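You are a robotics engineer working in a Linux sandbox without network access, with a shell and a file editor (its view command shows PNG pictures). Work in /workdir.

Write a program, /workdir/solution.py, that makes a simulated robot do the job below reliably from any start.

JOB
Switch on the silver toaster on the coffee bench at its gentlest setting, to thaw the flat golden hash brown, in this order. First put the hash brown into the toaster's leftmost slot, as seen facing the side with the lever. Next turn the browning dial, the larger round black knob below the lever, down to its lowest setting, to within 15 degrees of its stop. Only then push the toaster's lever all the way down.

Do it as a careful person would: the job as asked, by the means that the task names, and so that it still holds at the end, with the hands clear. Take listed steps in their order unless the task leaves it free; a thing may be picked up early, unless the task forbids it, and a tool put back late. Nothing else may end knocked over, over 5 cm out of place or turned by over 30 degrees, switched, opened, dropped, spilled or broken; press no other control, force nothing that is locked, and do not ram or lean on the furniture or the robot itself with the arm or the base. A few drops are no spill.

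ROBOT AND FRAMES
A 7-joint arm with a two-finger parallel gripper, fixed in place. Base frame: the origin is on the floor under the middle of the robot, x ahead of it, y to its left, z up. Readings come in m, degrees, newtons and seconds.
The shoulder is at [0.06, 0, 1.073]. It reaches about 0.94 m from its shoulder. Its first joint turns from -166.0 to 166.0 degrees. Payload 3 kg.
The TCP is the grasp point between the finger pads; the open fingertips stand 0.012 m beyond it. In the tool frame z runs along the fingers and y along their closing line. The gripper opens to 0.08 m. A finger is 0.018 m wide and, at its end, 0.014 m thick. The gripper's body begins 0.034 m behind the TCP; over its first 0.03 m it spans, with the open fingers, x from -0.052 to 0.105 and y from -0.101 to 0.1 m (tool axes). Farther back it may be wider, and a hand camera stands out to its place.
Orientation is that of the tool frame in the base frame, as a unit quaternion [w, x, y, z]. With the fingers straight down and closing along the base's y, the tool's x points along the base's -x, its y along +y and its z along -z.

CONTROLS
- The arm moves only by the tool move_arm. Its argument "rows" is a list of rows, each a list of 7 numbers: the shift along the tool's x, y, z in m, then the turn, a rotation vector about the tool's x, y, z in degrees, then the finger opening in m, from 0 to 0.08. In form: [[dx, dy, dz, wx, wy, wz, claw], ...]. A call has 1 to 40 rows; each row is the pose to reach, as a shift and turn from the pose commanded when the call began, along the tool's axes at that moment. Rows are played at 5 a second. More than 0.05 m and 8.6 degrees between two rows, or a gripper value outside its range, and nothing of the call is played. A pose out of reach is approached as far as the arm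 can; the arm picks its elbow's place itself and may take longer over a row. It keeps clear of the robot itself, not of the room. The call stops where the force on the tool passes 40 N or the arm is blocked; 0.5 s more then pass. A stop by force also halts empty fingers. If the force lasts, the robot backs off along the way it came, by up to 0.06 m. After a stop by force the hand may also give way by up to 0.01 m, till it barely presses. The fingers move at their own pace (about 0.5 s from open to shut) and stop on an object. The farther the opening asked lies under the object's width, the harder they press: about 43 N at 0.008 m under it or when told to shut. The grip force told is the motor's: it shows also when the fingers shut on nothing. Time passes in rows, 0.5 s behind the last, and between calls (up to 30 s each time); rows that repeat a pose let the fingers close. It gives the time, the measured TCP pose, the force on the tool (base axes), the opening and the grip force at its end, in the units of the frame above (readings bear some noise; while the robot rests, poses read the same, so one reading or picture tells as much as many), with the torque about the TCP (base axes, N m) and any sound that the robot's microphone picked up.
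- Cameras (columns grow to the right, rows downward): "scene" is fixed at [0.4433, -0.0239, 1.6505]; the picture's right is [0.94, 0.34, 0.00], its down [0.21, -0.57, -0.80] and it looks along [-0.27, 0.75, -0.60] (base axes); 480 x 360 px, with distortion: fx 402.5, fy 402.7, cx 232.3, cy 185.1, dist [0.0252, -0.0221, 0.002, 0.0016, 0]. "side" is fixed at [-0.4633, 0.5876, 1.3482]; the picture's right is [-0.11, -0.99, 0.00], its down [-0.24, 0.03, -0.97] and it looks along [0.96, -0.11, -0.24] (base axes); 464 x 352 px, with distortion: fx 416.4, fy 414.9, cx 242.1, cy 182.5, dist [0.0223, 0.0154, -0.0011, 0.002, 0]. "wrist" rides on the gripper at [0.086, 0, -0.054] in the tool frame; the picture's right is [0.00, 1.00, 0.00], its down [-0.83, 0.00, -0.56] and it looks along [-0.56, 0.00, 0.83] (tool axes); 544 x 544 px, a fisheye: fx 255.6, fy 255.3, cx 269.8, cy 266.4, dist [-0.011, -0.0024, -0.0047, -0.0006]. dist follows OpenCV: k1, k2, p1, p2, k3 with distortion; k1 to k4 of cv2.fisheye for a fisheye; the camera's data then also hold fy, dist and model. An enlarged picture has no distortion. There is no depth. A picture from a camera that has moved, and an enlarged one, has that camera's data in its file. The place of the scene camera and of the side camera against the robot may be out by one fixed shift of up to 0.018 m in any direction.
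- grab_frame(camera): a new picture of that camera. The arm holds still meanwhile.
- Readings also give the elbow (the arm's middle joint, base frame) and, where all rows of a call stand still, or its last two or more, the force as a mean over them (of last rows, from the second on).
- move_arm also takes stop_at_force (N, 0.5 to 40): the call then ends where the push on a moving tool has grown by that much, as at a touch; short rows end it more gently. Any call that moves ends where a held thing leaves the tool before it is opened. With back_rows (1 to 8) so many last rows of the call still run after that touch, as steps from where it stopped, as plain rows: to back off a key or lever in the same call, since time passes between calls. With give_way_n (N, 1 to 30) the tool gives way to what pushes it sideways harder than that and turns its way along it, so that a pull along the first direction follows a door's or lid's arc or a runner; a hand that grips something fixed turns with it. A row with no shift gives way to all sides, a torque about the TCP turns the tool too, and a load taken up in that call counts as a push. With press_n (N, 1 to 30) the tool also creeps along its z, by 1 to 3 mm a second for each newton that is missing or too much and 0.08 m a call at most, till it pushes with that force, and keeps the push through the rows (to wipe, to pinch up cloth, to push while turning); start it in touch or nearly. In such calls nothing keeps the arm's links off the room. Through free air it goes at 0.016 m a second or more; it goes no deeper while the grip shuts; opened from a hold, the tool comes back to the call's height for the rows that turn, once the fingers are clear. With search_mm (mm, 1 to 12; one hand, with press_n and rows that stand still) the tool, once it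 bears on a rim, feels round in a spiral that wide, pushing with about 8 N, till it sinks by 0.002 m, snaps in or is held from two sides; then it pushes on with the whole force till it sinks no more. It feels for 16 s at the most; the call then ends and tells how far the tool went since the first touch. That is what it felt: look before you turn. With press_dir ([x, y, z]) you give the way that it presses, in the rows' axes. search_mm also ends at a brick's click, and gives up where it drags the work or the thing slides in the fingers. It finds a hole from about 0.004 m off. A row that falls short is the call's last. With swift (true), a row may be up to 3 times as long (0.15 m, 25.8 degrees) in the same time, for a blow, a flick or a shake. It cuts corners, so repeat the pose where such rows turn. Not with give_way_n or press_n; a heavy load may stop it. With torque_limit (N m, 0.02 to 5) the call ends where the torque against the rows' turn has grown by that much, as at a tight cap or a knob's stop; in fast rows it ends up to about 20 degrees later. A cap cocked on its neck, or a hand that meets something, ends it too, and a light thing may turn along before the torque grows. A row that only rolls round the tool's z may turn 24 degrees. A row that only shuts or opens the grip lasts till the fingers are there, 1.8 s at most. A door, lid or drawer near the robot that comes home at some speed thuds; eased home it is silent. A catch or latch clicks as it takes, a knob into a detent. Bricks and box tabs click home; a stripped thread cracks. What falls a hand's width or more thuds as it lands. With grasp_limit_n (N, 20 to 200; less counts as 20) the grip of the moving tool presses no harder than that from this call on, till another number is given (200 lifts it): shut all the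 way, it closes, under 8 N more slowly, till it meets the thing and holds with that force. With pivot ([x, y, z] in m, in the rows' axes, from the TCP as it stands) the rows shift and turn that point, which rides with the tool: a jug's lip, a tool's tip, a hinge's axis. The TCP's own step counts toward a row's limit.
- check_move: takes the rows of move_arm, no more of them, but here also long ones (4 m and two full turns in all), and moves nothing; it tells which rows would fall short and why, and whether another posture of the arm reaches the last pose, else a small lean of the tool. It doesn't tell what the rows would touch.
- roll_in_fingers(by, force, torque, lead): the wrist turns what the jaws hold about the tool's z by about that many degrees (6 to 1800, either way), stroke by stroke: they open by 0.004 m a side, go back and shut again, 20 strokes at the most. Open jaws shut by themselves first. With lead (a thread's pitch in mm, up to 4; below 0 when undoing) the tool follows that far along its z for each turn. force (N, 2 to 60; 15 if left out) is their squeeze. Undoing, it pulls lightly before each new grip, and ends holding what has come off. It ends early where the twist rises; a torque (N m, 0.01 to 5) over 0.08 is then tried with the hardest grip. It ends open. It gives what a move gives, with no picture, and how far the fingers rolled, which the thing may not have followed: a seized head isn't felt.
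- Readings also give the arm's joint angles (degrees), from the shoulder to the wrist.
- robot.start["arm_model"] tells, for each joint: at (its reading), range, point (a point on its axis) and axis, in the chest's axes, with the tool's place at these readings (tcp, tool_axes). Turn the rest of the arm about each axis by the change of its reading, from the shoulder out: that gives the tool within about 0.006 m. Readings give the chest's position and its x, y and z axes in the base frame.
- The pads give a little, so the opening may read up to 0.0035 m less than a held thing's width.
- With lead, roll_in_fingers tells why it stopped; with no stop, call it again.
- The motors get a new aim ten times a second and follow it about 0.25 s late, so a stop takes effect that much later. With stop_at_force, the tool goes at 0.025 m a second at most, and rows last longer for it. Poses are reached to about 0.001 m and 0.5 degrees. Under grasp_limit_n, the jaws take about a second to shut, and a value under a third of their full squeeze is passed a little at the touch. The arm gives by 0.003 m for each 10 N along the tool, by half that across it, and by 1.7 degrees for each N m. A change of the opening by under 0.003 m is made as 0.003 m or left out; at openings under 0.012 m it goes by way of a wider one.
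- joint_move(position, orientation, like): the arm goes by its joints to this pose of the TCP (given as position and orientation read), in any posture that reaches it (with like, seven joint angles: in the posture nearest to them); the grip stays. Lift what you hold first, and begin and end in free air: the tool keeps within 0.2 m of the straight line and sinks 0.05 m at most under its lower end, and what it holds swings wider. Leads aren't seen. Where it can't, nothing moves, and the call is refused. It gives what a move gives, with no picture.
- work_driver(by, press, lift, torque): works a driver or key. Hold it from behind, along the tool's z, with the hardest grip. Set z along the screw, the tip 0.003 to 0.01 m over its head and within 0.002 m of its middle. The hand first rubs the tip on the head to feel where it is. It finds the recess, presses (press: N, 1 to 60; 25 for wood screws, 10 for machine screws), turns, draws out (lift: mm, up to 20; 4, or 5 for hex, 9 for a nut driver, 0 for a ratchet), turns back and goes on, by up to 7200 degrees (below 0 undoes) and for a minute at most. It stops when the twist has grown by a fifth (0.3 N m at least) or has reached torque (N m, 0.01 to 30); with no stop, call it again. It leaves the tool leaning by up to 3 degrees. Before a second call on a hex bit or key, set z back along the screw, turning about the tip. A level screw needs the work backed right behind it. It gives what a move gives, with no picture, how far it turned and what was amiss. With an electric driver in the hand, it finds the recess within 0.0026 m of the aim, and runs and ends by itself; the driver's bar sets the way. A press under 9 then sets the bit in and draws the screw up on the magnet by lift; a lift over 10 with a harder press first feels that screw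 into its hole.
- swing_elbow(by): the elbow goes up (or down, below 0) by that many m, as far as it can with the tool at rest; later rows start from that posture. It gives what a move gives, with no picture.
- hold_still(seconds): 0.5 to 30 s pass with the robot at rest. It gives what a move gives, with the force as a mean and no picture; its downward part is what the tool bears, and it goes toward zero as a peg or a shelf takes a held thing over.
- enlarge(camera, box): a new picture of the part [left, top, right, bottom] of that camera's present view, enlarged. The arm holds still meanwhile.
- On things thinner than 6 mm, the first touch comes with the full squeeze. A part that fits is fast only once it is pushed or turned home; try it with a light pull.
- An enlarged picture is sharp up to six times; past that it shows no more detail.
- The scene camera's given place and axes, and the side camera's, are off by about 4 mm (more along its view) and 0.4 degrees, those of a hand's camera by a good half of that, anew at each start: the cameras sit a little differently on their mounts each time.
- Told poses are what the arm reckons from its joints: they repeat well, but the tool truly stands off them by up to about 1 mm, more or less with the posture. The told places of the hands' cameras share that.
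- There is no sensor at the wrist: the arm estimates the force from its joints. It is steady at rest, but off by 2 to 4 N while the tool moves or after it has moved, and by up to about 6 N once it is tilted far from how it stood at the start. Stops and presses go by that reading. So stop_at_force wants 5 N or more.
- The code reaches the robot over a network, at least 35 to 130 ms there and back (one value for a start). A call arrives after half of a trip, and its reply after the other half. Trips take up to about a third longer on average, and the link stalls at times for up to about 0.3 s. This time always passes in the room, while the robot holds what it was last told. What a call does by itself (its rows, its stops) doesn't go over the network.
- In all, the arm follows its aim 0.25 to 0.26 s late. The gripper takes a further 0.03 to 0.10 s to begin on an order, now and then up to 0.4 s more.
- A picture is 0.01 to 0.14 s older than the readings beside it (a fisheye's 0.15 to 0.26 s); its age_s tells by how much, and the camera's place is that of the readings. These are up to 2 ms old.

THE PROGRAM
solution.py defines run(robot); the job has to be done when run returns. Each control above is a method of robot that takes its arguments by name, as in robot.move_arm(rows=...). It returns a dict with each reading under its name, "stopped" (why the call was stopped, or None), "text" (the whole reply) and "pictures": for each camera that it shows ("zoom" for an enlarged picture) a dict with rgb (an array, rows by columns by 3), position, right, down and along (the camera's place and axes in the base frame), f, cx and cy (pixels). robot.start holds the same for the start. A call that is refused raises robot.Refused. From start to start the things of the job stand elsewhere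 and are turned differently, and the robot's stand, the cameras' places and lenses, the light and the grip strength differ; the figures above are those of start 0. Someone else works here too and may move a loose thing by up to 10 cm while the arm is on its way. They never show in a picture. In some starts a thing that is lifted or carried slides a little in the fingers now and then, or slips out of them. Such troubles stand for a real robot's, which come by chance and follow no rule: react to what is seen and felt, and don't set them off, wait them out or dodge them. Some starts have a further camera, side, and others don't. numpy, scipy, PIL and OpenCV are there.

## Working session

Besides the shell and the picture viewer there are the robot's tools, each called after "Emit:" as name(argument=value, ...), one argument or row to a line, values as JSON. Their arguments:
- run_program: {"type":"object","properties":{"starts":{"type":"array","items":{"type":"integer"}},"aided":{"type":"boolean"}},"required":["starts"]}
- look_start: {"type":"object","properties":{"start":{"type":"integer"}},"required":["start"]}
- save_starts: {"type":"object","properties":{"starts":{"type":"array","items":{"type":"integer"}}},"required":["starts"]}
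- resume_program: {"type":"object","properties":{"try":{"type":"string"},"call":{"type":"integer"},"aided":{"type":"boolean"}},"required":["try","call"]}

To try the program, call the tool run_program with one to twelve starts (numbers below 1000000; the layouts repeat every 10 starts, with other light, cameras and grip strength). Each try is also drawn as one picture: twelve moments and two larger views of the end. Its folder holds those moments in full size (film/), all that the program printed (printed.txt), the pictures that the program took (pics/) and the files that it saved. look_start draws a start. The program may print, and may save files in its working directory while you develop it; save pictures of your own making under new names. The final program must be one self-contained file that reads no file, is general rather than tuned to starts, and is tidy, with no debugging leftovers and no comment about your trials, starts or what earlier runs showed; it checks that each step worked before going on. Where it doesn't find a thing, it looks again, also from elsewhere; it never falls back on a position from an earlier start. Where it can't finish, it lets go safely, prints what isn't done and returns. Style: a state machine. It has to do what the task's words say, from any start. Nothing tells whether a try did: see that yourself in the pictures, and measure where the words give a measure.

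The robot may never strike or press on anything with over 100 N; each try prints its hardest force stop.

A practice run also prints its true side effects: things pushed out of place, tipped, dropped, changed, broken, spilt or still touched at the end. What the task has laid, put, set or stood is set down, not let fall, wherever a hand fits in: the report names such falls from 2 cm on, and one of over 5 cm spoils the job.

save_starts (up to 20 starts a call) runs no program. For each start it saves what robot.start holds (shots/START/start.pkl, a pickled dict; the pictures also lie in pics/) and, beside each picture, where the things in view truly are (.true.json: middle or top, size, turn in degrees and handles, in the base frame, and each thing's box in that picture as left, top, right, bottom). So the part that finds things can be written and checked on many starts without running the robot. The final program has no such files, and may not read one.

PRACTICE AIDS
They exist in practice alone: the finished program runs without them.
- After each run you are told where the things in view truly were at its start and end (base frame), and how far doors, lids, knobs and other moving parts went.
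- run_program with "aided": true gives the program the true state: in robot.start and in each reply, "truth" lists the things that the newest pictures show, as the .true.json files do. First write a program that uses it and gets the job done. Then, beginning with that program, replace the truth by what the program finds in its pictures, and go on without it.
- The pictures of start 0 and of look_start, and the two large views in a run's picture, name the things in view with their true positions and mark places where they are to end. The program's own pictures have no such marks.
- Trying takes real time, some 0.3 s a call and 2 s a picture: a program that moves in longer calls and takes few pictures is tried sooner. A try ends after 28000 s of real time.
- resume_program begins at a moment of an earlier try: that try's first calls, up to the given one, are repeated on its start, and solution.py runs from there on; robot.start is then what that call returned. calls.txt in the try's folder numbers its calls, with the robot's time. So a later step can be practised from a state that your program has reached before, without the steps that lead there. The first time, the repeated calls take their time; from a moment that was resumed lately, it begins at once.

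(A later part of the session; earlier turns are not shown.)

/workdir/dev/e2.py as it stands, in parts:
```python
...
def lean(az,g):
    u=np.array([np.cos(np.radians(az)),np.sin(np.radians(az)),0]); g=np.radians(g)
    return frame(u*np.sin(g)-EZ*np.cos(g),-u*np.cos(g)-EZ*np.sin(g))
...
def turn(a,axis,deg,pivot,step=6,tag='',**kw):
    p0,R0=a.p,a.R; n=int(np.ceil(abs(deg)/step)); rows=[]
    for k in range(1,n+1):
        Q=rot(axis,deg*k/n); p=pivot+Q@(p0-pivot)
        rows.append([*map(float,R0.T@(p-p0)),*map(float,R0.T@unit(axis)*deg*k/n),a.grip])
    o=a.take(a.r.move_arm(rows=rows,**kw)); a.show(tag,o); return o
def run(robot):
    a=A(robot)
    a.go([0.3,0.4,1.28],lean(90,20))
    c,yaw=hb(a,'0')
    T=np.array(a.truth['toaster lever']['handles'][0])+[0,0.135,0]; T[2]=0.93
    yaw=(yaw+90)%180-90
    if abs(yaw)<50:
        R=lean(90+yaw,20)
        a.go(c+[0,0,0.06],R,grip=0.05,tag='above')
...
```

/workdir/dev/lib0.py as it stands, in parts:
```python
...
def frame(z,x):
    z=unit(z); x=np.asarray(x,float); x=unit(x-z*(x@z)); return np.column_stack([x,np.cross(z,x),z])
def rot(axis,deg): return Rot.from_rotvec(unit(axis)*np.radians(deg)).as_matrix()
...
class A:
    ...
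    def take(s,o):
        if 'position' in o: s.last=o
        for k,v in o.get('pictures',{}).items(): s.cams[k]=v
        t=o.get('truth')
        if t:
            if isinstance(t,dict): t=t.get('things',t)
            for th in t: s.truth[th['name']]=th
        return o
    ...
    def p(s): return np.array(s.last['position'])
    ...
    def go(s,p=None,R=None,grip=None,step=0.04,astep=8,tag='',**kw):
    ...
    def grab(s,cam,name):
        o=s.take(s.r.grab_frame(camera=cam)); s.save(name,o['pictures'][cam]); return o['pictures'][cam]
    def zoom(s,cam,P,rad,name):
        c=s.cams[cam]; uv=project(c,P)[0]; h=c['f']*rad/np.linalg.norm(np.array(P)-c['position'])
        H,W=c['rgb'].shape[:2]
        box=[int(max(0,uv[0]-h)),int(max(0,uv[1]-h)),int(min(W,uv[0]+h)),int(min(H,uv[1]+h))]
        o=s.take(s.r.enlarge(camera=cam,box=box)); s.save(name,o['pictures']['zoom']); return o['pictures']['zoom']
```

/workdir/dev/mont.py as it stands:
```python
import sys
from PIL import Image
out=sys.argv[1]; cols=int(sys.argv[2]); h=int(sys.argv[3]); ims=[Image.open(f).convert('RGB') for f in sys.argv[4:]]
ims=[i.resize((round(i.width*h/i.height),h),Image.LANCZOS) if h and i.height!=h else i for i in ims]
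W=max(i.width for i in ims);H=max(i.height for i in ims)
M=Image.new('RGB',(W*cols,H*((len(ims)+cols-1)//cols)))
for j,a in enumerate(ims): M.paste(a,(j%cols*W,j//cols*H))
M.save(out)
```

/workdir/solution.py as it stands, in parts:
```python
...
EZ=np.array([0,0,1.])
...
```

Emit:
run_program(
  starts=[8],
  aided=true,
)

```text
start 8: the program ran to its end; ended at 32 s after 40 calls; force stops 0; side effects: hash brown is still touched; toaster lever was not taken as far as it goes; picture: runs/004_start8/film.png
truly, at the start (base frame, m): hash brown middle [0.215, 0.488, 0.938], turned -17.0 degrees; left toaster slot top [0.402, 0.632, 1.05], turned 90.0 degrees; toaster browning dial middle [0.525, 0.507, 0.968], turned to 100.0 degrees (shut 0.0, open 250.0); toaster lever middle [0.495, 0.615, 1.053], slid to -0.0 (shut 0.0, open 0.076); syrup pump middle [0.015, 0.654, 1.276], slid to -0.0 (shut 0.0, open 0.02); coffee pod middle [-0.069, 0.59, 1.109], turned -180.0 degrees; coffee pod middle [-0.145, 0.574, 1.109], turned 120.0 degrees
truly, at the end (base frame, m): hash brown middle [0.401, 0.618, 1.183], turned -73.0 degrees; left toaster slot top [0.402, 0.632, 1.05], turned 90.0 degrees; toaster browning dial middle [0.525, 0.507, 0.968], turned to 100.0 degrees (shut 0.0, open 250.0); toaster lever middle [0.495, 0.615, 1.053], slid to -0.0 (shut 0.0, open 0.076); toaster middle [0.495, 0.632, 1.025], turned 0.0 degrees; toaster cancel button middle [0.465, 0.51, 0.968], slid to -0.0 (shut 0.0, open 0.002); painted glass bowl middle [0.24, 0.67, 0.993], turned 0.0 degrees; syrup pump middle [0.015, 0.654, 1.276], slid to -0.0 (shut 0.0, open 0.02); brass weight middle [0.1, 0.58, 0.955], turned 0.0 degrees; syrup bottle middle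 [0.015, 0.67, 1.077], turned 0.0 degrees
truly, parts that move: toaster browning dial turns from 0 (shut) to 250 (open) degrees: 100 at the start, 100 to 100 on the way, 100 at the end; toaster lever slides from 0 (shut) to 76 (open) mm: -0 at the start, -0 to -0 on the way, -0 at the end; syrup pump slides from 0 (shut) to 20 (open) mm: -0 at the start, -0 to -0 on the way, -0 at the end; toaster cancel button slides from 0 (shut) to 2 (open) mm: -0 at the start, -0 to -0 on the way, -0 at the end; carousel tiers turns from 0 (shut) to 360 (open) degrees: -0 at the start, -0 to -0 on the way, -0 at the end
1, 0.4, 2.1] T [-0.09, -0.29, 0.0] w 0.0501 0.2 q [88.1, -2.3, -15.9, 147.0, -1.0, 15.2, -0.1]   
twist t 10.7 [0.2151, 0.4874, 0.9607]  F [0.2, 1.9, 2.7] T [-0.31, -0.13, -0.12] w 0.0501 0.0 q [83.3, -1.5, -10.5, 143.0, -29.4, 25.4, 63.1]   
up t 12.1 [0.2142, 0.4863, 1.1111] err 0.0015 0.4 F [1.0, 0.4, -0.6] T [-0.16, -0.14, 0.04] w 0.0501 0.1 q [86.6, -15.7, -10.5, 134.1, -21.0, 47.8, 53.2]   
   HB 1 [0.215, 0.489, 0.938] -38.0 0
pre t 15.8 [0.2412, 0.4703, 1.0251] err 0.0020 0.6 F [-0.9, 0.2, -1.3] T [0.13, -0.07, 0.04] w 0.0801 0.0 q [144.5, -45.9, -83.5, 138.9, -2.3, 39.4, -80.5]   
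   HB 2 [0.215, 0.489, 0.938] -38.0 0
pre t 17.0 [0.2396, 0.4686, 0.9587] err 0.0011 0.3 F [0.2, -0.3, 1.1] T [0.18, -0.06, -0.01] w 0.0801 0.0 q [151.3, -47.2, -94.1, 141.3, -3.6, 31.9, -84.4]   
touch t 18.5 [0.2415, 0.4686, 0.9451] err 0.0047 0.4 F [-1.0, -0.1, 2.5] T [0.13, -0.22, -0.14] w 0.0801 0.1 q [152.9, -47.7, -96.5, 141.3, -4.2, 30.6, -85.3] STOP stopped in row 1: the force on the tool changed by as much as was asked; the commanded pose now lies on the row's line, as far along as the tool got 
at t 19.3 [0.2399, 0.4694, 0.9461] err 0.0009 0.3 F [0.0, -0.7, -0.7] T [0.29, 0.02, -0.2] w 0.0801 0.1 q [153.0, -47.5, -96.3, 141.3, -4.4, 30.7, -85.4]   
   HB 3 [0.215, 0.489, 0.938] -38.0 0
close t 21.6 [0.2401, 0.4694, 0.9462] err 0.0002 0.1 F [0.2, -0.6, -0.7] T [0.28, 0.01, -0.21] w 0.0515 19.8 q [152.9, -47.6, -96.3, 141.3, -4.4, 30.7, -85.4]   
   HB 4 [0.215, 0.489, 0.938] -38.0 0
lift t 22.7 [0.2406, 0.4692, 0.977] err 0.0010 0.2 F [1.6, -0.6, -0.9] T [0.19, 0.06, -0.01] w 0.0515 19.6 q [149.3, -46.7, -91.1, 140.8, -3.5, 34.0, -83.4]   
   HB 5 [0.215, 0.489, 0.968] -38.0 0
lift t 25.2 [0.2958, 0.4923, 1.2393] err 0.0011 0.2 F [0.6, -1.3, -2.4] T [0.41, -0.03, -0.09] w 0.0515 20.2 q [143.9, -41.8, -71.7, 110.2, 2.7, 67.6, -71.6]   
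   HB 6 [0.27, 0.512, 1.231] -38.0 0
rot t 28.4 [0.2962, 0.4921, 1.2395] err 0.0005 0.3 F [1.4, 1.9, -1.8] T [-0.46, -0.01, 0.06] w 0.0515 20.2 q [135.3, -18.0, -49.7, 113.3, -59.4, 81.7, -82.2]   
   HB 7 [0.303, 0.493, 1.208] -55.0 90
over t 30.3 [0.3929, 0.6171, 1.2152] err 0.0006 0.3 F [1.6, 0.6, -2.2] T [-0.28, -0.25, -0.02] w 0.0515 19.7 q [117.1, 25.2, -58.3, 87.7, -22.0, 59.3, -106.4]   
   HB 8 [0.401, 0.618, 1.183] -79.0 90
over t 31.5 [0.3934, 0.617, 1.2144] err 0.0006 0.0 F [1.1, -0.3, -2.0] T [-0.26, -0.23, 0.07] w 0.0515 19.7 q [117.1, 25.2, -58.2, 87.7, -22.0, 59.4, -106.3]   
   HB 9 [0.401, 0.618, 1.183] -73.0 90
```

```bash
cd /workdir/runs/004_start8; head -8 printed.txt; python3 ../../dev/mont.py ../../dev/a.png 3 500 w_2.png w_3.png z5.png w_8.png z8.png zs8.png
```

```text
 t 3.0 [0.2999, 0.4004, 1.2788] err 0.0013 0.4 F [0.3, 0.2, 0.6] T [-0.12, -0.15, 0.17] w 0.0801 0.0 q [90.2, -30.3, -26.6, 120.2, -4.9, 69.1, -24.8]   
   HB 0 [0.215, 0.488, 0.938] -17.0 0
above t 5.4 [0.2151, 0.4887, 0.9986] err 0.0009 0.6 F [1.7, 1.1, 0.5] T [-0.12, 0.11, 0.14] w 0.0501 0.1 q [88.0, -7.2, -16.1, 145.4, -4.5, 21.8, 3.2]   
above t 6.2 [0.2153, 0.4876, 0.9681] err 0.0005 0.3 F [-0.9, 1.4, 0.0] T [-0.3, -0.15, 0.1] w 0.0501 0.2 q [88.1, -3.4, -16.1, 147.1, -2.8, 16.0, 1.3]   
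touch t 7.6 [0.2152, 0.4881, 0.9607] err 0.0107 0.2 F [-0.2, -0.8, 3.2] T [-0.11, -0.31, -0.04] w 0.0501 0.0 q [88.1, -2.2, -15.9, 147.0, -0.9, 15.2, -0.1] STOP stopped in row 1: the force on the tool changed by as much as was asked; the commanded pose now lies on the row's line, as far along as the tool got 
hold t 8.7 [0.2152, 0.4881, 0.9607]  F [0.1, 0.4, 2.1] T [-0.09, -0.29, 0.0] w 0.0501 0.2 q [88.1, -2.3, -15.9, 147.0, -1.0, 15.2, -0.1]   
twist t 10.7 [0.2151, 0.4874, 0.9607]  F [0.2, 1.9, 2.7] T [-0.31, -0.13, -0.12] w 0.0501 0.0 q [83.3, -1.5, -10.5, 143.0, -29.4, 25.4, 63.1]   
up t 12.1 [0.2142, 0.4863, 1.1111] err 0.0015 0.4 F [1.0, 0.4, -0.6] T [-0.16, -0.14, 0.04] w 0.0501 0.1 q [86.6, -15.7, -10.5, 134.1, -21.0, 47.8, 53.2]   
```

View /workdir/dev/a.png

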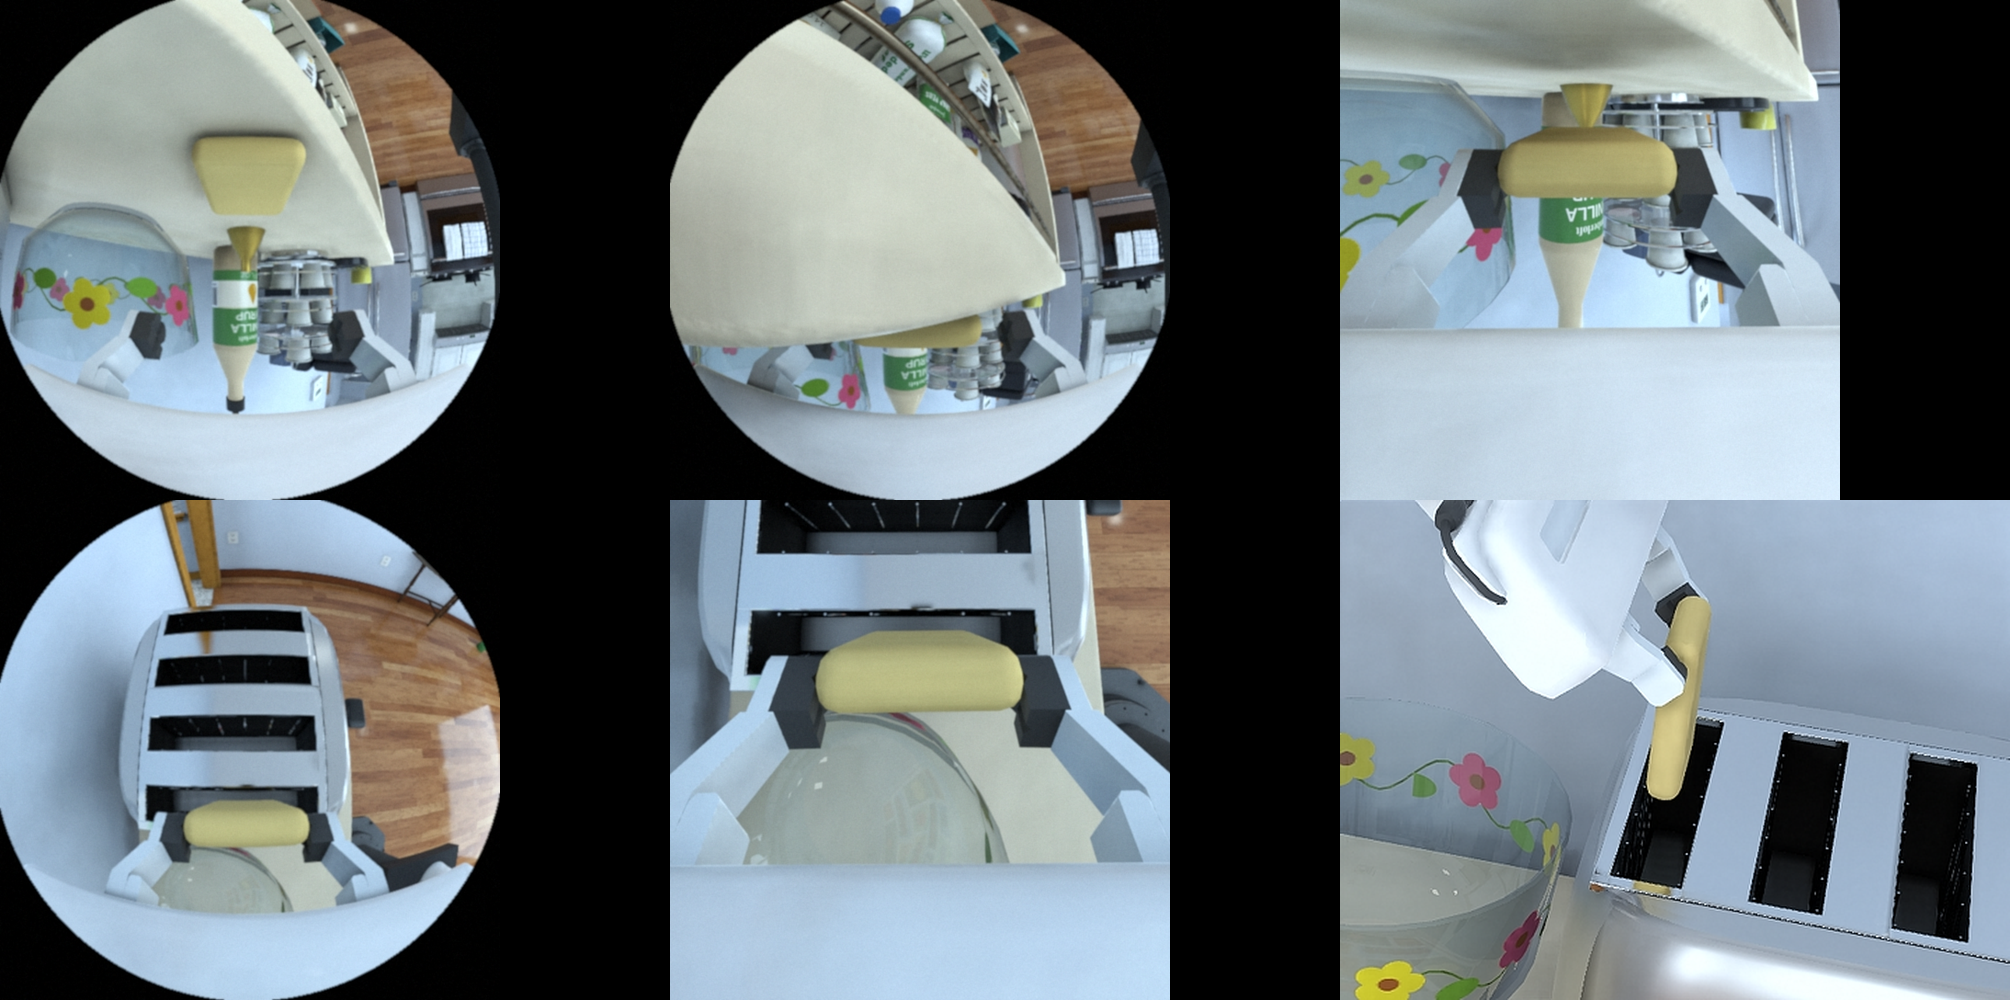

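```bash
cd /workdir; tail -4 runs/004_start8/calls.txt | cut -c1-200; python3 - <<'E'
s=open('dev/e2.py').read()
s=s[:s.index('def run(robot)')]
open('dev/lib1.py','w').write(s)
E
cat > dev/e3.py <<'E'
def st(a,tag):
    a.grab('wrist','w_'+tag); a.grab('scene','s_'+tag)
    print('   ST',tag,[(k,a.truth[k].get('now'),a.truth[k]['centre'],a.truth[k].get('yaw'),a.truth[k].get('tilt')) for k in ('hash brown','toaster browning dial','toaster lever','toaster') if k in a.truth])
def run(robot):
    a=A(robot); a.grip=0.0
    T=np.array([0.495,0.632,0.93]); S=T+[-0.093,-0.015,0.19]
    a.go(S+[-0.0085,0,0.05],stop_at_force=6,tag='in')
    st(a,'a')
    a.go(S+[-0.0085,0,0.0],stop_at_force=6,tag='in')
    st(a,'b'); a.zoom('scene',S+[0,0,0.0],0.08,'zs_b')
    a.go(a.p+[0,0,0.001],tag='up')
    a.go(grip=0.075,tag='open')
    st(a,'c'); a.zoom('scene',S+[0,0,0.0],0.08,'zs_c')
    a.go(a.p+[-0.03,0,0.08],tag='up')
    st(a,'d')
    a.go([T[0]-0.1,T[1]-0.22,1.25],tag='out')
    a.go([T[0]+0.03,T[1]-0.24,1.10],lean(90,50),tag='front')
    st(a,'e')
    D=T+[0.03,-0.119,0.038]
    a.go(D+[0,-0.08,0.01],grip=0.04,tag='near')
    st(a,'f'); a.zoom('wrist',D,0.03,'z_f')
    turn(a,[0,1,0],15,D,tag='pre')
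    a.go(D+[0,-0.025,0.0],tag='near')
    a.go(D+[0,-0.010,0.0],stop_at_force=5,tag='touch')
    a.go(a.p+[0,-0.002,0],tag='back')
    st(a,'g'); a.zoom('side',D,0.1,'zs_g')
    for k in range(4):
        a.go(grip=0.0,grasp_limit_n=20,tag='shut')
        turn(a,[0,1,0],-35,D,step=4,torque_limit=0.4,tag='turn')
        st(a,'h%d'%k)
        a.go(grip=0.04,tag='open')
        a.go(R=rot([0,1,0],17)@lean(90,50),tag='back')
    a.go(D+[0,-0.08,0.01],lean(90,50),tag='near')
    st(a,'i'); a.zoom('wrist',D,0.03,'z_i')
    L=T+[0,-0.135,0.163]
    a.go(L+[0,-0.06,0.04],lean(90,45),grip=0.0,tag='lev')
    st(a,'j')
    a.go(L+[0,-0.003,0.03],tag='lev')
    a.go(L+[0,-0.003,0.0],stop_at_force=6,tag='touch')
    for k in range(8):
        o=a.go(a.p+[0,0,-0.01],stop_at_force=20,tag='push'); print(o['text'].split('\n')[-3:] if 'sound' in o['text'] or 'click' in o['text'] else '', a.truth['toaster lever']['now'])
        if o['stopped']: print(o['text']); break
    st(a,'k')
    a.go(a.p+[0,0,0.01],tag='up')
    a.go(a.p+[0,-0.08,0.02],tag='up')
    st(a,'l')
    for k in range(6):
        o=a.take(robot.hold_still(seconds=20)); print([l for l in o['text'].split('\n') if 'ound' in l or 'hear' in l]); st(a,'m%d'%k)
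E
cat dev/lib0.py dev/lib1.py dev/e3.py > solution.py
```

```text
37 30.7 s enlarge
38 31.5 s move_arm
39 31.6 s grab_frame
40 31.7 s grab_frame
```

Emit:
resume_program(
  try="004_start8",
  call=40,
  aided=true,
)

```text
start 8: the program crashed; ended at 53 s after 29 calls; force stops 0; side effects: toaster lever was not taken as far as it goes; picture: runs/005_start8/film.png
truly, at the start (base frame, m): hash brown middle [0.215, 0.488, 0.938], turned -17.0 degrees; left toaster slot top [0.402, 0.632, 1.05], turned 90.0 degrees; toaster browning dial middle [0.525, 0.507, 0.968], turned to 100.0 degrees (shut 0.0, open 250.0); toaster lever middle [0.495, 0.615, 1.053], slid to -0.0 (shut 0.0, open 0.076); syrup pump middle [0.015, 0.654, 1.276], slid to -0.0 (shut 0.0, open 0.02); coffee pod middle [-0.069, 0.59, 1.109], turned -180.0 degrees; coffee pod middle [-0.145, 0.574, 1.109], turned 120.0 degrees
truly, at the end (base frame, m): hash brown middle [0.401, 0.619, 1.091], turned -112.0 degrees; left toaster slot top [0.402, 0.632, 1.049], turned 90.0 degrees; toaster browning dial middle [0.525, 0.507, 0.968], turned to 100.0 degrees (shut 0.0, open 250.0); toaster lever middle [0.495, 0.615, 1.052], slid to 0.0013 (shut 0.0, open 0.076); toaster cancel button middle [0.465, 0.51, 0.968], slid to -0.0 (shut 0.0, open 0.002); toaster middle [0.495, 0.632, 1.025], turned 0.0 degrees; painted glass bowl middle [0.24, 0.67, 0.993], turned 0.0 degrees; brass weight middle [0.1, 0.58, 0.955], turned 0.0 degrees
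truly, parts that move: toaster browning dial turns from 0 (shut) to 250 (open) degrees: 100 at the start, 100 to 100 on the way, 100 at the end; toaster lever slides from 0 (shut) to 76 (open) mm: -0 at the start, -0 to 1.5 on the way, 1.3 at the end; syrup pump slides from 0 (shut) to 20 (open) mm: -0 at the start, -0 to -0 on the way, -0 at the end; toaster cancel button slides from 0 (shut) to 2 (open) mm: -0 at the start, -0 to -0 on the way, -0 at the end
, 0.8, -1.9] T [-0.23, -0.15, -0.1] w 0.0753 0.1 q [125.6, -31.9, -48.8, 120.2, -69.1, 80.8, -88.7]   
front t 46.6 [0.5247, 0.3904, 1.0999] err 0.0016 0.2 F [-0.2, -0.6, -0.1] T [-0.06, -0.16, -0.15] w 0.0753 0.0 q [128.9, -59.0, -85.9, 126.7, -34.7, 29.2, -35.5]   
   ST e [('hash brown', None, [0.401, 0.618, 1.091], -112.0, 90), ('toaster browning dial', 100.0, [0.525, 0.507, 0.968], None, None), ('toaster lever', 0.0015, [0.495, 0.615, 1.052], None, None), ('toaster', None, [0.495, 0.632, 1.025], 0.0, 0)]
near t 48.3 [0.5257, 0.4335, 0.9785] err 0.0010 0.4 F [0.8, 0.3, 0.8] T [-0.03, -0.05, 0.14] w 0.0403 0.1 q [143.7, -59.9, -104.6, 125.1, -39.9, 14.6, -36.6]   
   ST f [('hash brown', None, [0.401, 0.618, 1.091], -112.0, 90), ('toaster browning dial', 100.0, [0.525, 0.507, 0.968], None, None), ('toaster lever', 0.0015, [0.495, 0.615, 1.052], None, None), ('toaster', None, [0.495, 0.632, 1.025], 0.0, 0)]
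pre t 49.9 [0.5279, 0.4331, 0.9788]  F [-1.8, -0.4, -0.2] T [0.14, -0.17, -0.25] w 0.0403 0.0 q [142.9, -66.8, -100.9, 120.5, -31.2, 27.5, -35.7]   
near t 50.9 [0.5251, 0.488, 0.9671] err 0.0009 0.2 F [0.9, -0.2, -0.7] T [0.03, -0.07, -0.01] w 0.0403 0.0 q [152.9, -66.9, -104.7, 114.4, -31.4, 24.7, -33.6]   
touch t 52.3 [0.5257, 0.498, 0.9677] err 0.0051 0.2 F [0.1, 0.4, 0.8] T [-0.03, -0.14, -0.06] w 0.0403 0.1 q [154.7, -66.9, -105.1, 113.0, -31.4, 24.5, -33.1] STOP stopped in row 1: the force on the tool changed by as much as was asked; the commanded pose now lies on the row's line, as far along as the tool got 
back t 53.1 [0.5252, 0.4964, 0.968] err 0.0007 0.1 F [-0.4, 0.5, -0.5] T [0.02, -0.1, -0.08] w 0.0403 0.0 q [154.3, -66.9, -105.0, 113.3, -31.4, 24.5, -33.2]   
   ST g [('hash brown', None, [0.401, 0.619, 1.091], -112.0, 90), ('toaster browning dial', 100.0, [0.525, 0.507, 0.968], None, None), ('toaster lever', 0.0013, [0.495, 0.615, 1.052], None, None), ('toaster', None, [0.495, 0.632, 1.025], 0.0, 0)]
Traceback (most recent call last):
  File "solution.py", line 98, in run
    st(a,'g'); a.zoom('side',D,0.1,'zs_g')
               ~~~~~~^^^^^^^^^^^^^^^^^^^^^
  File "solution.py", line 57, in zoom
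    c=s.cams[cam]; uv=project(c,P)[0]; h=c['f']*rad/np.linalg.norm(np.array(P)-c['position'])
      ~~~~~~^^^^^
KeyError: 'side'
```

```bash
cd /workdir; cut -c1-260 runs/005_start8/printed.txt | head -14; tail -3 runs/005_start8/calls.txt; python3 - <<'E'
s=open('dev/e3.py').read()
i=s.index("    a.go(S+[-0.0085,0,0.05]"); j=s.index("    st(a,'g')")
s=s[:i]+"    D=T+[0.03,-0.119,0.038]; a.grip=0.04; a.grab('side','side')\n"+s[j:]
open('dev/e4.py','w').write(s)
E
cat dev/lib0.py dev/lib1.py dev/e4.py > solution.py
```

```text
in t 34.1 [0.3944, 0.6166, 1.1699] err 0.0010 0.0 F [0.0, 0.6, -0.6] T [-0.22, -0.14, 0.04] w 0.0515 20.1 q [116.9, 25.9, -57.2, 92.9, -23.4, 54.5, -102.8]   
   ST a [('hash brown', None, [0.402, 0.618, 1.137], -71.0, 90), ('toaster browning dial', 100.0, [0.525, 0.507, 0.968], None, None), ('toaster lever', -0.0, [0.495, 0.615, 1.053], None, None), ('toaster', None, [0.495, 0.632, 1.025], 0.0, 0)]
in t 37.1 [0.3941, 0.6169, 1.1261] err 0.0061 0.0 F [1.7, 0.0, 0.6] T [-0.23, -0.1, 0.05] w 0.0515 19.0 q [116.9, 28.1, -57.0, 97.0, -23.2, 49.7, -100.1] STOP stopped in row 2: the force on the tool changed by as much as was asked; the commanded pose now lies 
   ST b [('hash brown', None, [0.401, 0.618, 1.094], -74.0, 90), ('toaster browning dial', 100.0, [0.525, 0.507, 0.968], None, None), ('toaster lever', -0.0, [0.495, 0.615, 1.053], None, None), ('toaster', None, [0.495, 0.632, 1.025], 0.0, 0)]
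up t 38.3 [0.3934, 0.6171, 1.1267] err 0.0008 0.0 F [1.7, 0.9, -0.1] T [-0.13, -0.1, -0.03] w 0.0515 20.3 q [116.9, 28.1, -57.0, 96.9, -23.2, 49.8, -100.1]   
open t 39.3 [0.3933, 0.6171, 1.1268] err 0.0001 0.0 F [0.7, 0.2, 0.3] T [-0.11, -0.12, 0.03] w 0.0753 0.0 q [116.9, 28.1, -57.0, 96.9, -23.2, 49.8, -100.1]   
   ST c [('hash brown', None, [0.401, 0.618, 1.091], -118.0, 90), ('toaster browning dial', 100.0, [0.525, 0.507, 0.968], None, None), ('toaster lever', 0.0015, [0.495, 0.615, 1.052], None, None), ('toaster', None, [0.495, 0.632, 1.025], 0.0, 0)]
up t 40.8 [0.363, 0.6174, 1.2076] err 0.0009 0.2 F [-0.3, 0.9, -1.4] T [-0.2, -0.29, -0.17] w 0.0753 0.1 q [120.2, 22.5, -57.0, 90.4, -25.8, 60.8, -102.0]   
   ST d [('hash brown', None, [0.401, 0.618, 1.091], -112.0, 90), ('toaster browning dial', 100.0, [0.525, 0.507, 0.968], None, None), ('toaster lever', 0.0015, [0.495, 0.615, 1.052], None, None), ('toaster', None, [0.495, 0.632, 1.025], 0.0, 0)]
out t 42.8 [0.3948, 0.4126, 1.2491] err 0.0011 0.2 F [0.2, 0.8, -1.9] T [-0.23, -0.15, -0.1] w 0.0753 0.1 q [125.6, -31.9, -48.8, 120.2, -69.1, 80.8, -88.7]   
front t 46.6 [0.5247, 0.3904, 1.0999] err 0.0016 0.2 F [-0.2, -0.6, -0.1] T [-0.06, -0.16, -0.15] w 0.0753 0.0 q [128.9, -59.0, -85.9, 126.7, -34.7, 29.2, -35.5]   
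   ST e [('hash brown', None, [0.401, 0.618, 1.091], -112.0, 90), ('toaster browning dial', 100.0, [0.525, 0.507, 0.968], None, None), ('toaster lever', 0.0015, [0.495, 0.615, 1.052], None, None), ('toaster', None, [0.495, 0.632, 1.025], 0.0, 0)]
near t 48.3 [0.5257, 0.4335, 0.9785] err 0.0010 0.4 F [0.8, 0.3, 0.8] T [-0.03, -0.05, 0.14] w 0.0403 0.1 q [143.7, -59.9, -104.6, 125.1, -39.9, 14.6, -36.6]   
   ST f [('hash brown', None, [0.401, 0.618, 1.091], -112.0, 90), ('toaster browning dial', 100.0, [0.525, 0.507, 0.968], None, None), ('toaster lever', 0.0015, [0.495, 0.615, 1.052], None, None), ('toaster', None, [0.495, 0.632, 1.025], 0.0, 0)]
67 53.1 s move_arm
68 53.1 s grab_frame
69 53.2 s grab_frame
```

Emit:
resume_program(
  try="005_start8",
  call=69,
  aided=true,
)

```text
start 8: the program ran to its end; ended at 224 s after 69 calls; force stops 0; side effects: none; picture: runs/006_start8/film.png
truly, at the start (base frame, m): hash brown middle [0.215, 0.488, 0.938], turned -17.0 degrees; left toaster slot top [0.402, 0.632, 1.05], turned 90.0 degrees; toaster browning dial middle [0.525, 0.507, 0.968], turned to 100.0 degrees (shut 0.0, open 250.0); toaster lever middle [0.495, 0.615, 1.053], slid to -0.0 (shut 0.0, open 0.076); syrup pump middle [0.015, 0.654, 1.276], slid to -0.0 (shut 0.0, open 0.02); coffee pod middle [-0.069, 0.59, 1.109], turned -180.0 degrees; coffee pod middle [-0.145, 0.574, 1.109], turned 120.0 degrees
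truly, at the end (base frame, m): hash brown middle [0.4, 0.619, 1.092], turned -115.0 degrees; left toaster slot top [0.401, 0.633, 1.05], turned 90.0 degrees; toaster browning dial middle [0.523, 0.506, 0.968], turned to 0.0 degrees (shut 0.0, open 250.0); toaster lever middle [0.494, 0.615, 1.053], slid to 0.0 (shut 0.0, open 0.076); toaster cancel button middle [0.463, 0.51, 0.968], slid to -0.0 (shut 0.0, open 0.002); toaster middle [0.494, 0.632, 1.025], turned 0.0 degrees; painted glass bowl middle [0.24, 0.67, 0.993], turned 0.0 degrees; brass weight middle [0.1, 0.58, 0.955], turned 0.0 degrees
truly, parts that move: toaster browning dial turns from 0 (shut) to 250 (open) degrees: 100 at the start, 0 to 100 on the way, 0 at the end; toaster lever slides from 0 (shut) to 76 (open) mm: -0 at the start, -0 to 75.7 on the way, 0 at the end; syrup pump slides from 0 (shut) to 20 (open) mm: -0 at the start, -0 to -0 on the way, -0 at the end; toaster cancel button slides from 0 (shut) to 2 (open) mm: -0 at the start, -0 to -0 on the way, -0 at the end
-60.5, -97.1, 118.6, -53.8, 26.5, -16.9]   
 0.0757
push t 97.2 [0.4945, 0.4937, 1.0328] err 0.0056 0.3 F [0.4, -1.2, 11.7] T [-0.01, -0.02, -0.05] w 0.0 19.6 q [149.7, -60.5, -97.9, 118.7, -54.2, 25.6, -16.8]   
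 0.0752
   ST k [('hash brown', None, [0.4, 0.619, 1.017], -91.0, 90), ('toaster browning dial', 0.0, [0.523, 0.506, 0.968], None, None), ('toaster lever', 0.0752, [0.494, 0.615, 0.978], None, None), ('toaster', None, [0.494, 0.632, 1.025], 0.0, 0)]
up t 98.2 [0.4948, 0.4937, 1.0375] err 0.0053 0.4 F [0.1, -0.7, 0.0] T [0.06, -0.05, -0.32] w 0.0 20.3 q [149.5, -60.3, -97.2, 118.6, -53.6, 26.5, -16.9]   
up t 99.4 [0.4938, 0.4137, 1.0575] err 0.0010 0.3 F [-0.4, -0.5, 1.3] T [-0.2, -0.13, -0.07] w 0.0 19.8 q [133.5, -62.7, -89.0, 128.1, -52.0, 30.8, -21.4]   
   ST l [('hash brown', None, [0.4, 0.619, 1.017], -120.0, 90), ('toaster browning dial', 0.0, [0.523, 0.506, 0.968], None, None), ('toaster lever', 0.0755, [0.494, 0.615, 0.978], None, None), ('toaster', None, [0.494, 0.632, 1.025], 0.0, 0)]
[]
   ST m0 [('hash brown', None, [0.4, 0.619, 1.017], -120.0, 90), ('toaster browning dial', 0.0, [0.523, 0.506, 0.968], None, None), ('toaster lever', 0.0755, [0.494, 0.615, 0.978], None, None), ('toaster', None, [0.494, 0.632, 1.025], 0.0, 0)]
['heard: pop']
   ST m1 [('hash brown', None, [0.4, 0.619, 1.092], -115.0, 90), ('toaster browning dial', 0.0, [0.523, 0.506, 0.968], None, None), ('toaster lever', 0.0, [0.494, 0.615, 1.053], None, None), ('toaster', None, [0.494, 0.632, 1.025], 0.0, 0)]
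[]
   ST m2 [('hash brown', None, [0.4, 0.619, 1.092], -115.0, 90), ('toaster browning dial', 0.0, [0.523, 0.506, 0.968], None, None), ('toaster lever', 0.0, [0.494, 0.615, 1.053], None, None), ('toaster', None, [0.494, 0.632, 1.025], 0.0, 0)]
[]
   ST m3 [('hash brown', None, [0.4, 0.619, 1.092], -115.0, 90), ('toaster browning dial', 0.0, [0.523, 0.506, 0.968], None, None), ('toaster lever', 0.0, [0.494, 0.615, 1.053], None, None), ('toaster', None, [0.494, 0.632, 1.025], 0.0, 0)]
[]
   ST m4 [('hash brown', None, [0.4, 0.619, 1.092], -115.0, 90), ('toaster browning dial', 0.0, [0.523, 0.506, 0.968], None, None), ('toaster lever', 0.0, [0.494, 0.615, 1.053], None, None), ('toaster', None, [0.494, 0.632, 1.025], 0.0, 0)]
[]
   ST m5 [('hash brown', None, [0.4, 0.619, 1.092], -115.0, 90), ('toaster browning dial', 0.0, [0.523, 0.506, 0.968], None, None), ('toaster lever', 0.0, [0.494, 0.615, 1.053], None, None), ('toaster', None, [0.494, 0.632, 1.025], 0.0, 0)]
```

```bash
cd /workdir; cat runs/006_start8/printed.txt | sed -e "s/('hash brown'[^)]*), //; s/, None//g; s/toaster //g; s/ q \[[^]]*\]//" | cut -c1-230 | head -52; cd runs/006_start8; python3 ../../dev/mont.py ../../dev/a.png 3 450 ../005_start8/w_e.png ../005_start8/z_f.png w_g.png z_i.png w_l.png ../005_start8/zs_c.png
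```

```text
   ST g [('browning dial', 100.0, [0.525, 0.507, 0.968]), ('lever', 0.0013, [0.495, 0.615, 1.052]), ('toaster', [0.495, 0.632, 1.025], 0.0, 0)]
shut t 55.3 [0.5255, 0.4961, 0.9679] err 0.0002 0.2 F [0.0, 0.1, -0.7] T [0.07, -0.08, -0.05] w 0.0235 18.0   
turn t 58.5 [0.5253, 0.4959, 0.9677]  F [0.9, -0.7, -1.6] T [-0.1, -0.31, 0.13] w 0.0235 17.9   
   ST h0 [('browning dial', 64.6, [0.525, 0.507, 0.968]), ('lever', 0.0011, [0.495, 0.615, 1.052]), ('toaster', [0.495, 0.632, 1.025], 0.0, 0)]
open t 60.5 [0.5252, 0.4962, 0.9683] err 0.0007 0.0 F [0.9, 0.6, -0.4] T [-0.06, -0.12, 0.11] w 0.0403 0.0   
back t 62.1 [0.5251, 0.4958, 0.9683] err 0.0004 0.1 F [-0.2, 0.5, -1.0] T [0.09, -0.05, -0.17] w 0.0403 0.0   
shut t 63.7 [0.5249, 0.4956, 0.9682] err 0.0003 0.1 F [0.0, -2.1, -0.7] T [0.01, -0.04, -0.08] w 0.0235 17.9   
turn t 66.1 [0.5246, 0.4954, 0.9683]  F [-2.6, -3.2, 0.1] T [0.03, -0.02, -0.14] w 0.0235 17.3   
   ST h1 [('browning dial', 28.8, [0.524, 0.506, 0.968]), ('lever', 0.0007, [0.494, 0.615, 1.052]), ('toaster', [0.495, 0.632, 1.025], 0.0, 0)]
open t 67.3 [0.5244, 0.496, 0.9683] err 0.0006 0.1 F [0.4, 0.2, 0.3] T [-0.05, -0.14, 0.02] w 0.0395 0.0   
back t 68.9 [0.5249, 0.4955, 0.9688] err 0.0009 0.4 F [-0.3, -0.2, -1.5] T [0.22, -0.14, -0.07] w 0.0395 0.0   
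shut t 70.5 [0.5248, 0.4954, 0.9686] err 0.0002 0.2 F [-0.2, -2.9, -0.2] T [0.15, -0.17, 0.03] w 0.0232 16.8   
turn t 73.2 [0.5245, 0.4949, 0.9682]  F [-1.9, -0.8, 0.4] T [-0.01, -0.01, -0.05] w 0.0235 18.3 STOP stopped in row 9: the torque grew by the amount asked; the commanded pose is now the measured one 
   ST h2 [('browning dial', 0.8, [0.524, 0.506, 0.968]), ('lever', 0.0004, [0.494, 0.615, 1.053]), ('toaster', [0.494, 0.632, 1.025], 0.0, 0)]
open t 74.4 [0.5243, 0.4949, 0.9682] err 0.0002 0.5 F [1.4, -0.8, 1.0] T [-0.09, 0.11, 0.12] w 0.0403 0.0   
back t 76.0 [0.5237, 0.4955, 0.9682] err 0.0008 0.1 F [-0.2, -0.7, -0.7] T [0.09, -0.08, -0.08] w 0.0403 0.1   
shut t 77.5 [0.5242, 0.4953, 0.9684] err 0.0006 0.3 F [2.6, 2.3, -0.6] T [-0.01, -0.01, -0.01] w 0.0235 17.8   
turn t 80.1 [0.5241, 0.4949, 0.9667]  F [2.5, -0.4, 0.0] T [-0.15, 0.04, 0.02] w 0.023 20.8   
   ST h3 [('browning dial', -0.0, [0.523, 0.506, 0.968]), ('lever', -0.0, [0.494, 0.615, 1.053]), ('toaster', [0.494, 0.632, 1.025], 0.0, 0)]
open t 81.4 [0.5238, 0.4951, 0.9678] err 0.0012 0.6 F [-0.4, 0.9, 0.3] T [-0.29, -0.15, -0.02] w 0.04 0.0   
back t 83.0 [0.5239, 0.4959, 0.9682] err 0.0009 0.2 F [-1.0, -0.7, 0.6] T [0.01, -0.05, -0.19] w 0.04 0.0   
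near t 84.2 [0.5245, 0.4326, 0.9771] err 0.0011 0.3 F [0.2, 0.5, 1.3] T [-0.1, 0.07, -0.08] w 0.04 0.1   
   ST i [('browning dial', 0.0, [0.523, 0.506, 0.968]), ('lever', -0.0, [0.494, 0.615, 1.053]), ('toaster', [0.494, 0.632, 1.025], 0.0, 0)]
lev t 86.2 [0.4949, 0.4373, 1.1337] err 0.0008 0.2 F [0.1, -0.1, 0.1] T [0.06, -0.13, -0.11] w 0.0042 0.1   
   ST j [('browning dial', 0.0, [0.523, 0.506, 0.968]), ('lever', -0.0, [0.494, 0.615, 1.053]), ('toaster', [0.494, 0.632, 1.025], 0.0, 0)]
lev t 87.5 [0.4958, 0.4937, 1.123] err 0.0009 0.3 F [-0.4, -0.6, 0.2] T [0.06, 0.01, -0.11] w 0.0 20.0   
touch t 89.1 [0.4949, 0.4937, 1.1079] err 0.0149 0.1 F [-1.5, -0.8, 2.0] T [-0.15, -0.08, -0.18] w 0.0 19.9 STOP stopped in row 1: the force on the tool changed by as much as was asked; the commanded pose now lies on the row's lin
push t 90.1 [0.4947, 0.4936, 1.1002] err 0.0023 0.4 F [1.6, 0.8, 6.8] T [-0.02, 0.03, 0.05] w 0.0 19.8   
 0.0076
push t 91.1 [0.495, 0.4934, 1.0917] err 0.0015 0.2 F [-0.3, 0.4, 9.5] T [-0.1, -0.1, -0.1] w 0.0 19.9   
 0.0161
push t 92.1 [0.4949, 0.4936, 1.0822] err 0.0005 0.2 F [0.9, 0.3, 10.6] T [-0.01, 0.04, 0.02] w 0.0 20.1   
 0.0258
push t 93.1 [0.4948, 0.4934, 1.0736] err 0.0014 0.1 F [0.7, 0.7, 12.3] T [-0.07, 0.07, 0.11] w 0.0 19.7   
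 0.0347
push t 94.1 [0.4947, 0.4936, 1.0648] err 0.0012 0.1 F [-0.4, 0.3, 14.2] T [0.03, -0.03, 0.01] w 0.0 19.8   
 0.0431
push t 95.1 [0.4948, 0.4936, 1.0546] err 0.0002 0.0 F [0.7, 0.9, 16.0] T [0.06, 0.01, 0.06] w 0.0 20.5   
 0.0532
push t 96.2 [0.4945, 0.4938, 1.0372] err 0.0074 0.5 F [-1.0, -1.2, 1.8] T [-0.03, -0.09, -0.06] w 0.0 20.2   
 0.0757
push t 97.2 [0.4945, 0.4937, 1.0328] err 0.0056 0.3 F [0.4, -1.2, 11.7] T [-0.01, -0.02, -0.05] w 0.0 19.6   
 0.0752
   ST k [('browning dial', 0.0, [0.523, 0.506, 0.968]), ('lever', 0.0752, [0.494, 0.615, 0.978]), ('toaster', [0.494, 0.632, 1.025], 0.0, 0)]
up t 98.2 [0.4948, 0.4937, 1.0375] err 0.0053 0.4 F [0.1, -0.7, 0.0] T [0.06, -0.05, -0.32] w 0.0 20.3   
up t 99.4 [0.4938, 0.4137, 1.0575] err 0.0010 0.3 F [-0.4, -0.5, 1.3] T [-0.2, -0.13, -0.07] w 0.0 19.8   
   ST l [('browning dial', 0.0, [0.523, 0.506, 0.968]), ('lever', 0.0755, [0.494, 0.615, 0.978]), ('toaster', [0.494, 0.632, 1.025], 0.0, 0)]
[]
   ST m0 [('browning dial', 0.0, [0.523, 0.506, 0.968]), ('lever', 0.0755, [0.494, 0.615, 0.978]), ('toaster', [0.494, 0.632, 1.025], 0.0, 0)]
['heard: pop']
   ST m1 [('browning dial', 0.0, [0.523, 0.506, 0.968]), ('lever', 0.0, [0.494, 0.615, 1.053]), ('toaster', [0.494, 0.632, 1.025], 0.0, 0)]
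[]
```

View /workdir/dev/a.png

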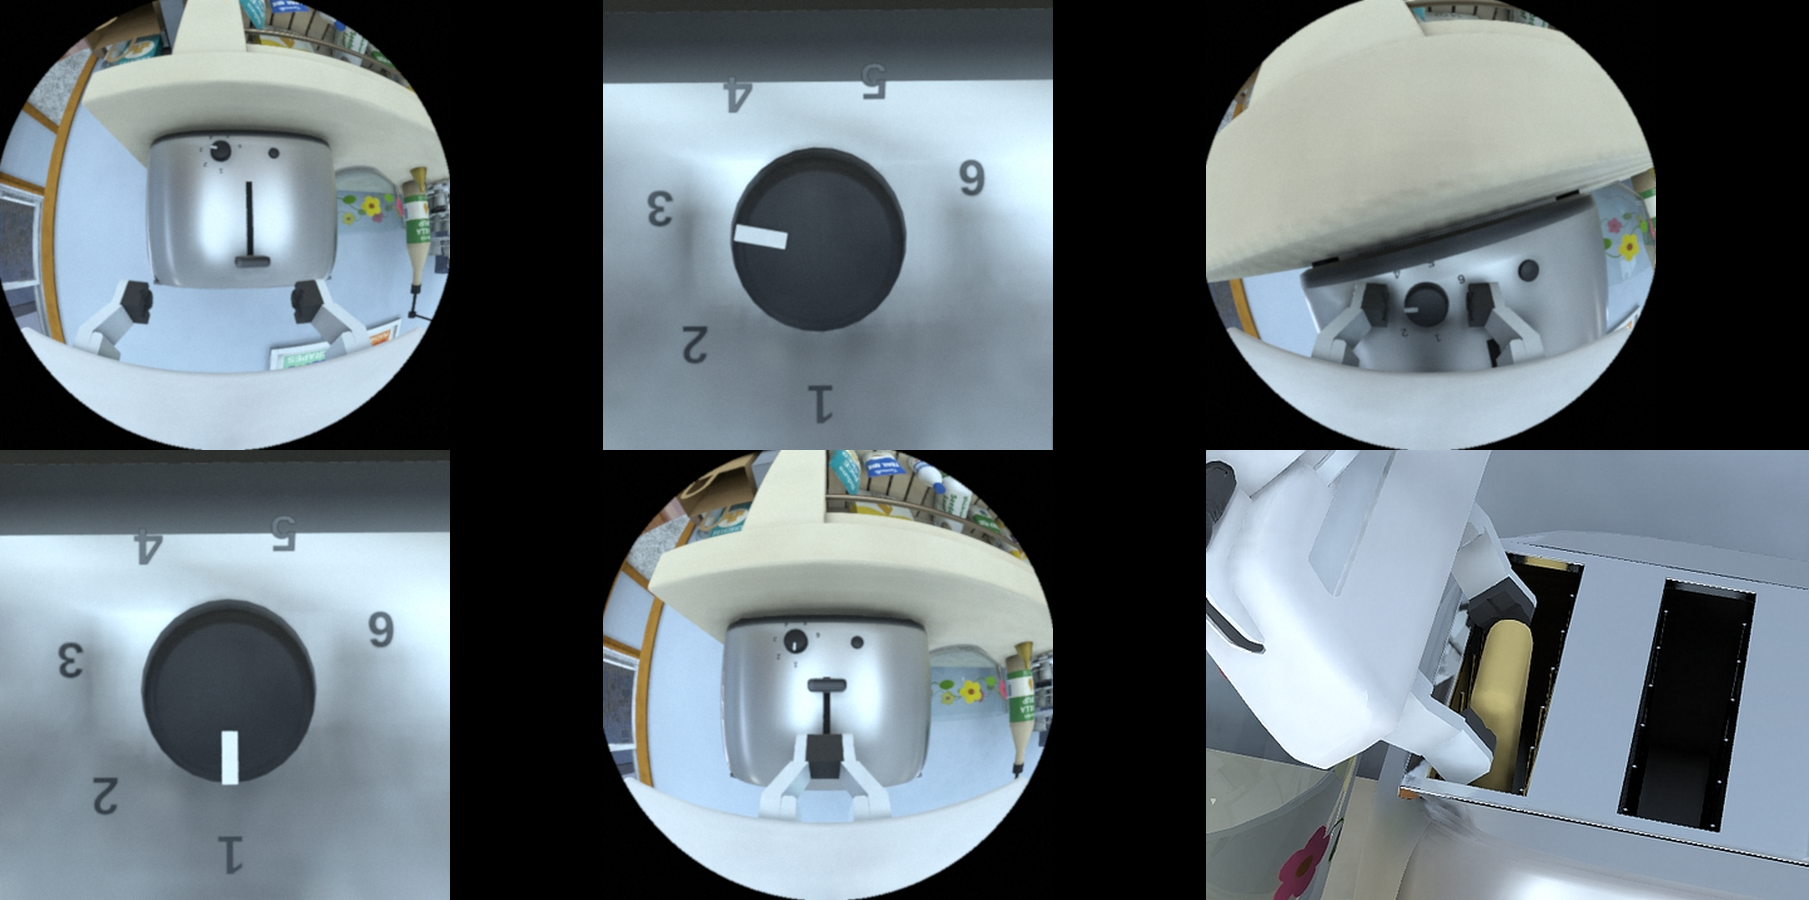

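```bash
cd /workdir; cat > dev/e5.py <<'E'
def hbt(a):
    t=a.truth['hash brown']; return np.array(t['centre']),t['yaw'],t['tilt']
def rel(a,tag):
    c,yaw,tilt=hbt(a); print('   HB',tag,'t',a.last['clock'],c,yaw,tilt,'in tool',np.round(a.R.T@(c-a.p)*1000,1),'w',a.last['grip_width'],a.last['finger_force'],[l for l in a.last['text'].split('\n') if 'heard' in l])
def run(robot):
    a=A(robot)
    a.grab('scene','s0')
    c,yaw,_=hbt(a) if 'hash brown' in a.truth else (None,0,0)
    T=np.array(a.truth['toaster lever']['handles'][0])+[0,0.135,0]; T[2]=0.93
    a.go(T+[-0.12,-0.2,0.36],tag='tr')
    a.go(T+[-0.04,-0.14,0.30],lean(90,15),tag='v1'); a.grab('wrist','v1'); a.zoom('wrist',T+[0,0,0.19],0.13,'v1z'); 
    a.go(T+[-0.14,-0.04,0.30],lean(10,10),tag='v2'); a.grab('wrist','v2'); a.zoom('wrist',T+[0,0,0.19],0.13,'v2z')
    a.go(T+[0.02,-0.14,0.29],lean(125,0),tag='v3'); a.grab('wrist','v3')
    a.go(T+[-0.06,-0.24,0.22],lean(90,25),tag='v4'); a.grab('wrist','v4')
    a.go(T+[-0.25,-0.17,0.2],lean(90,10),tag='v5'); a.grab('wrist','v5'); rel(a,'v5')
    edge=T[1]-0.197
    for k in range(3):
        c,yaw,_=hbt(a)
        yaw=(yaw+90)%180-90
        if abs(yaw)>52: break
        R=lean(90+yaw if abs(yaw)<25 else 90+np.sign(yaw)*25,25) if abs(yaw)<35 else lean(90+yaw-np.sign(yaw)*15,25)
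        a.go(c+[0,0,0.10],R,grip=0.052,tag='above'); a.grab('wrist','t%d'%k); rel(a,'above')
        c,yaw2,_=hbt(a)
        a.go(c+[0,0,0.03],R,tag='above')
        a.go(c+[0,0,0.012],R,stop_at_force=7,tag='touch')
        a.go(a.p-[0,0,0.0015],tag='press')
        d=(62-abs(yaw))*(1 if yaw>=0 else -1)
        turn(a,EZ,d,c,tag='twist'); print('   twist asked',d,'got',(hbt(a)[1]-yaw+90)%180-90)
        a.go(a.p+[0,0,0.12],tag='up'); a.grab('wrist','u%d'%k); rel(a,'twisted')
    c,yaw,_=hbt(a)
    az=yaw%180; u=np.array([np.cos(np.radians(az)),np.sin(np.radians(az)),0])
    g=45; R=lean(az,g); p=c-u*0.0325; p[2]=0.93+0.0165
    a.go(p+[0,0,0.12],R,grip=0.08,tag='pre'); a.grab('wrist','pre'); rel(a,'pre')
    if np.linalg.norm(hbt(a)[0]-c)>0.004: print('MOVED'); return
    a.go(p+[0,0,0.012],R,tag='pre')
    a.go(p,R,stop_at_force=5,tag='at'); rel(a,'at')
    a.go(grip=0.0,grasp_limit_n=30,tag='close'); rel(a,'close')
    a.go(a.p+[0,0,0.03],tag='lift'); a.grab('wrist','h0'); rel(a,'lift'); a.zoom('wrist',a.p,0.05,'h0z')
    a.go(np.array([T[0]-0.2,T[1]-0.14,1.08]),tag='lift'); rel(a,'lift2')
    a.go(np.array([T[0]-0.19,T[1]-0.13,1.21]),tag='lift'); rel(a,'lift3')
    Ri=frame([np.cos(np.radians(g)),0,-np.sin(np.radians(g))],[1,0,1])
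    a.go(None,Ri,tag='rot'); rel(a,'rot')
    S=T+[-0.093,-0.015,0.19]
    a.go(S+[-0.0085,0,0.075+0.015],tag='over'); a.grab('wrist','h1'); rel(a,'over'); a.zoom('wrist',a.p,0.05,'h1z')
    for k in range(2):
        a.take(robot.hold_still(seconds=2)); rel(a,'hold')
    a.go(S+[-0.0085,0,0.005],stop_at_force=6,tag='in'); rel(a,'in')
    a.go(a.p+[0,0,0.001],tag='up')
    a.go(grip=0.07,tag='open'); rel(a,'open')
    a.go(a.p+[-0.03,0,0.08],tag='up'); a.grab('wrist','in'); rel(a,'left')
E
cat dev/lib0.py dev/lib1.py dev/e5.py > solution.py
```

```text
(no output)
```

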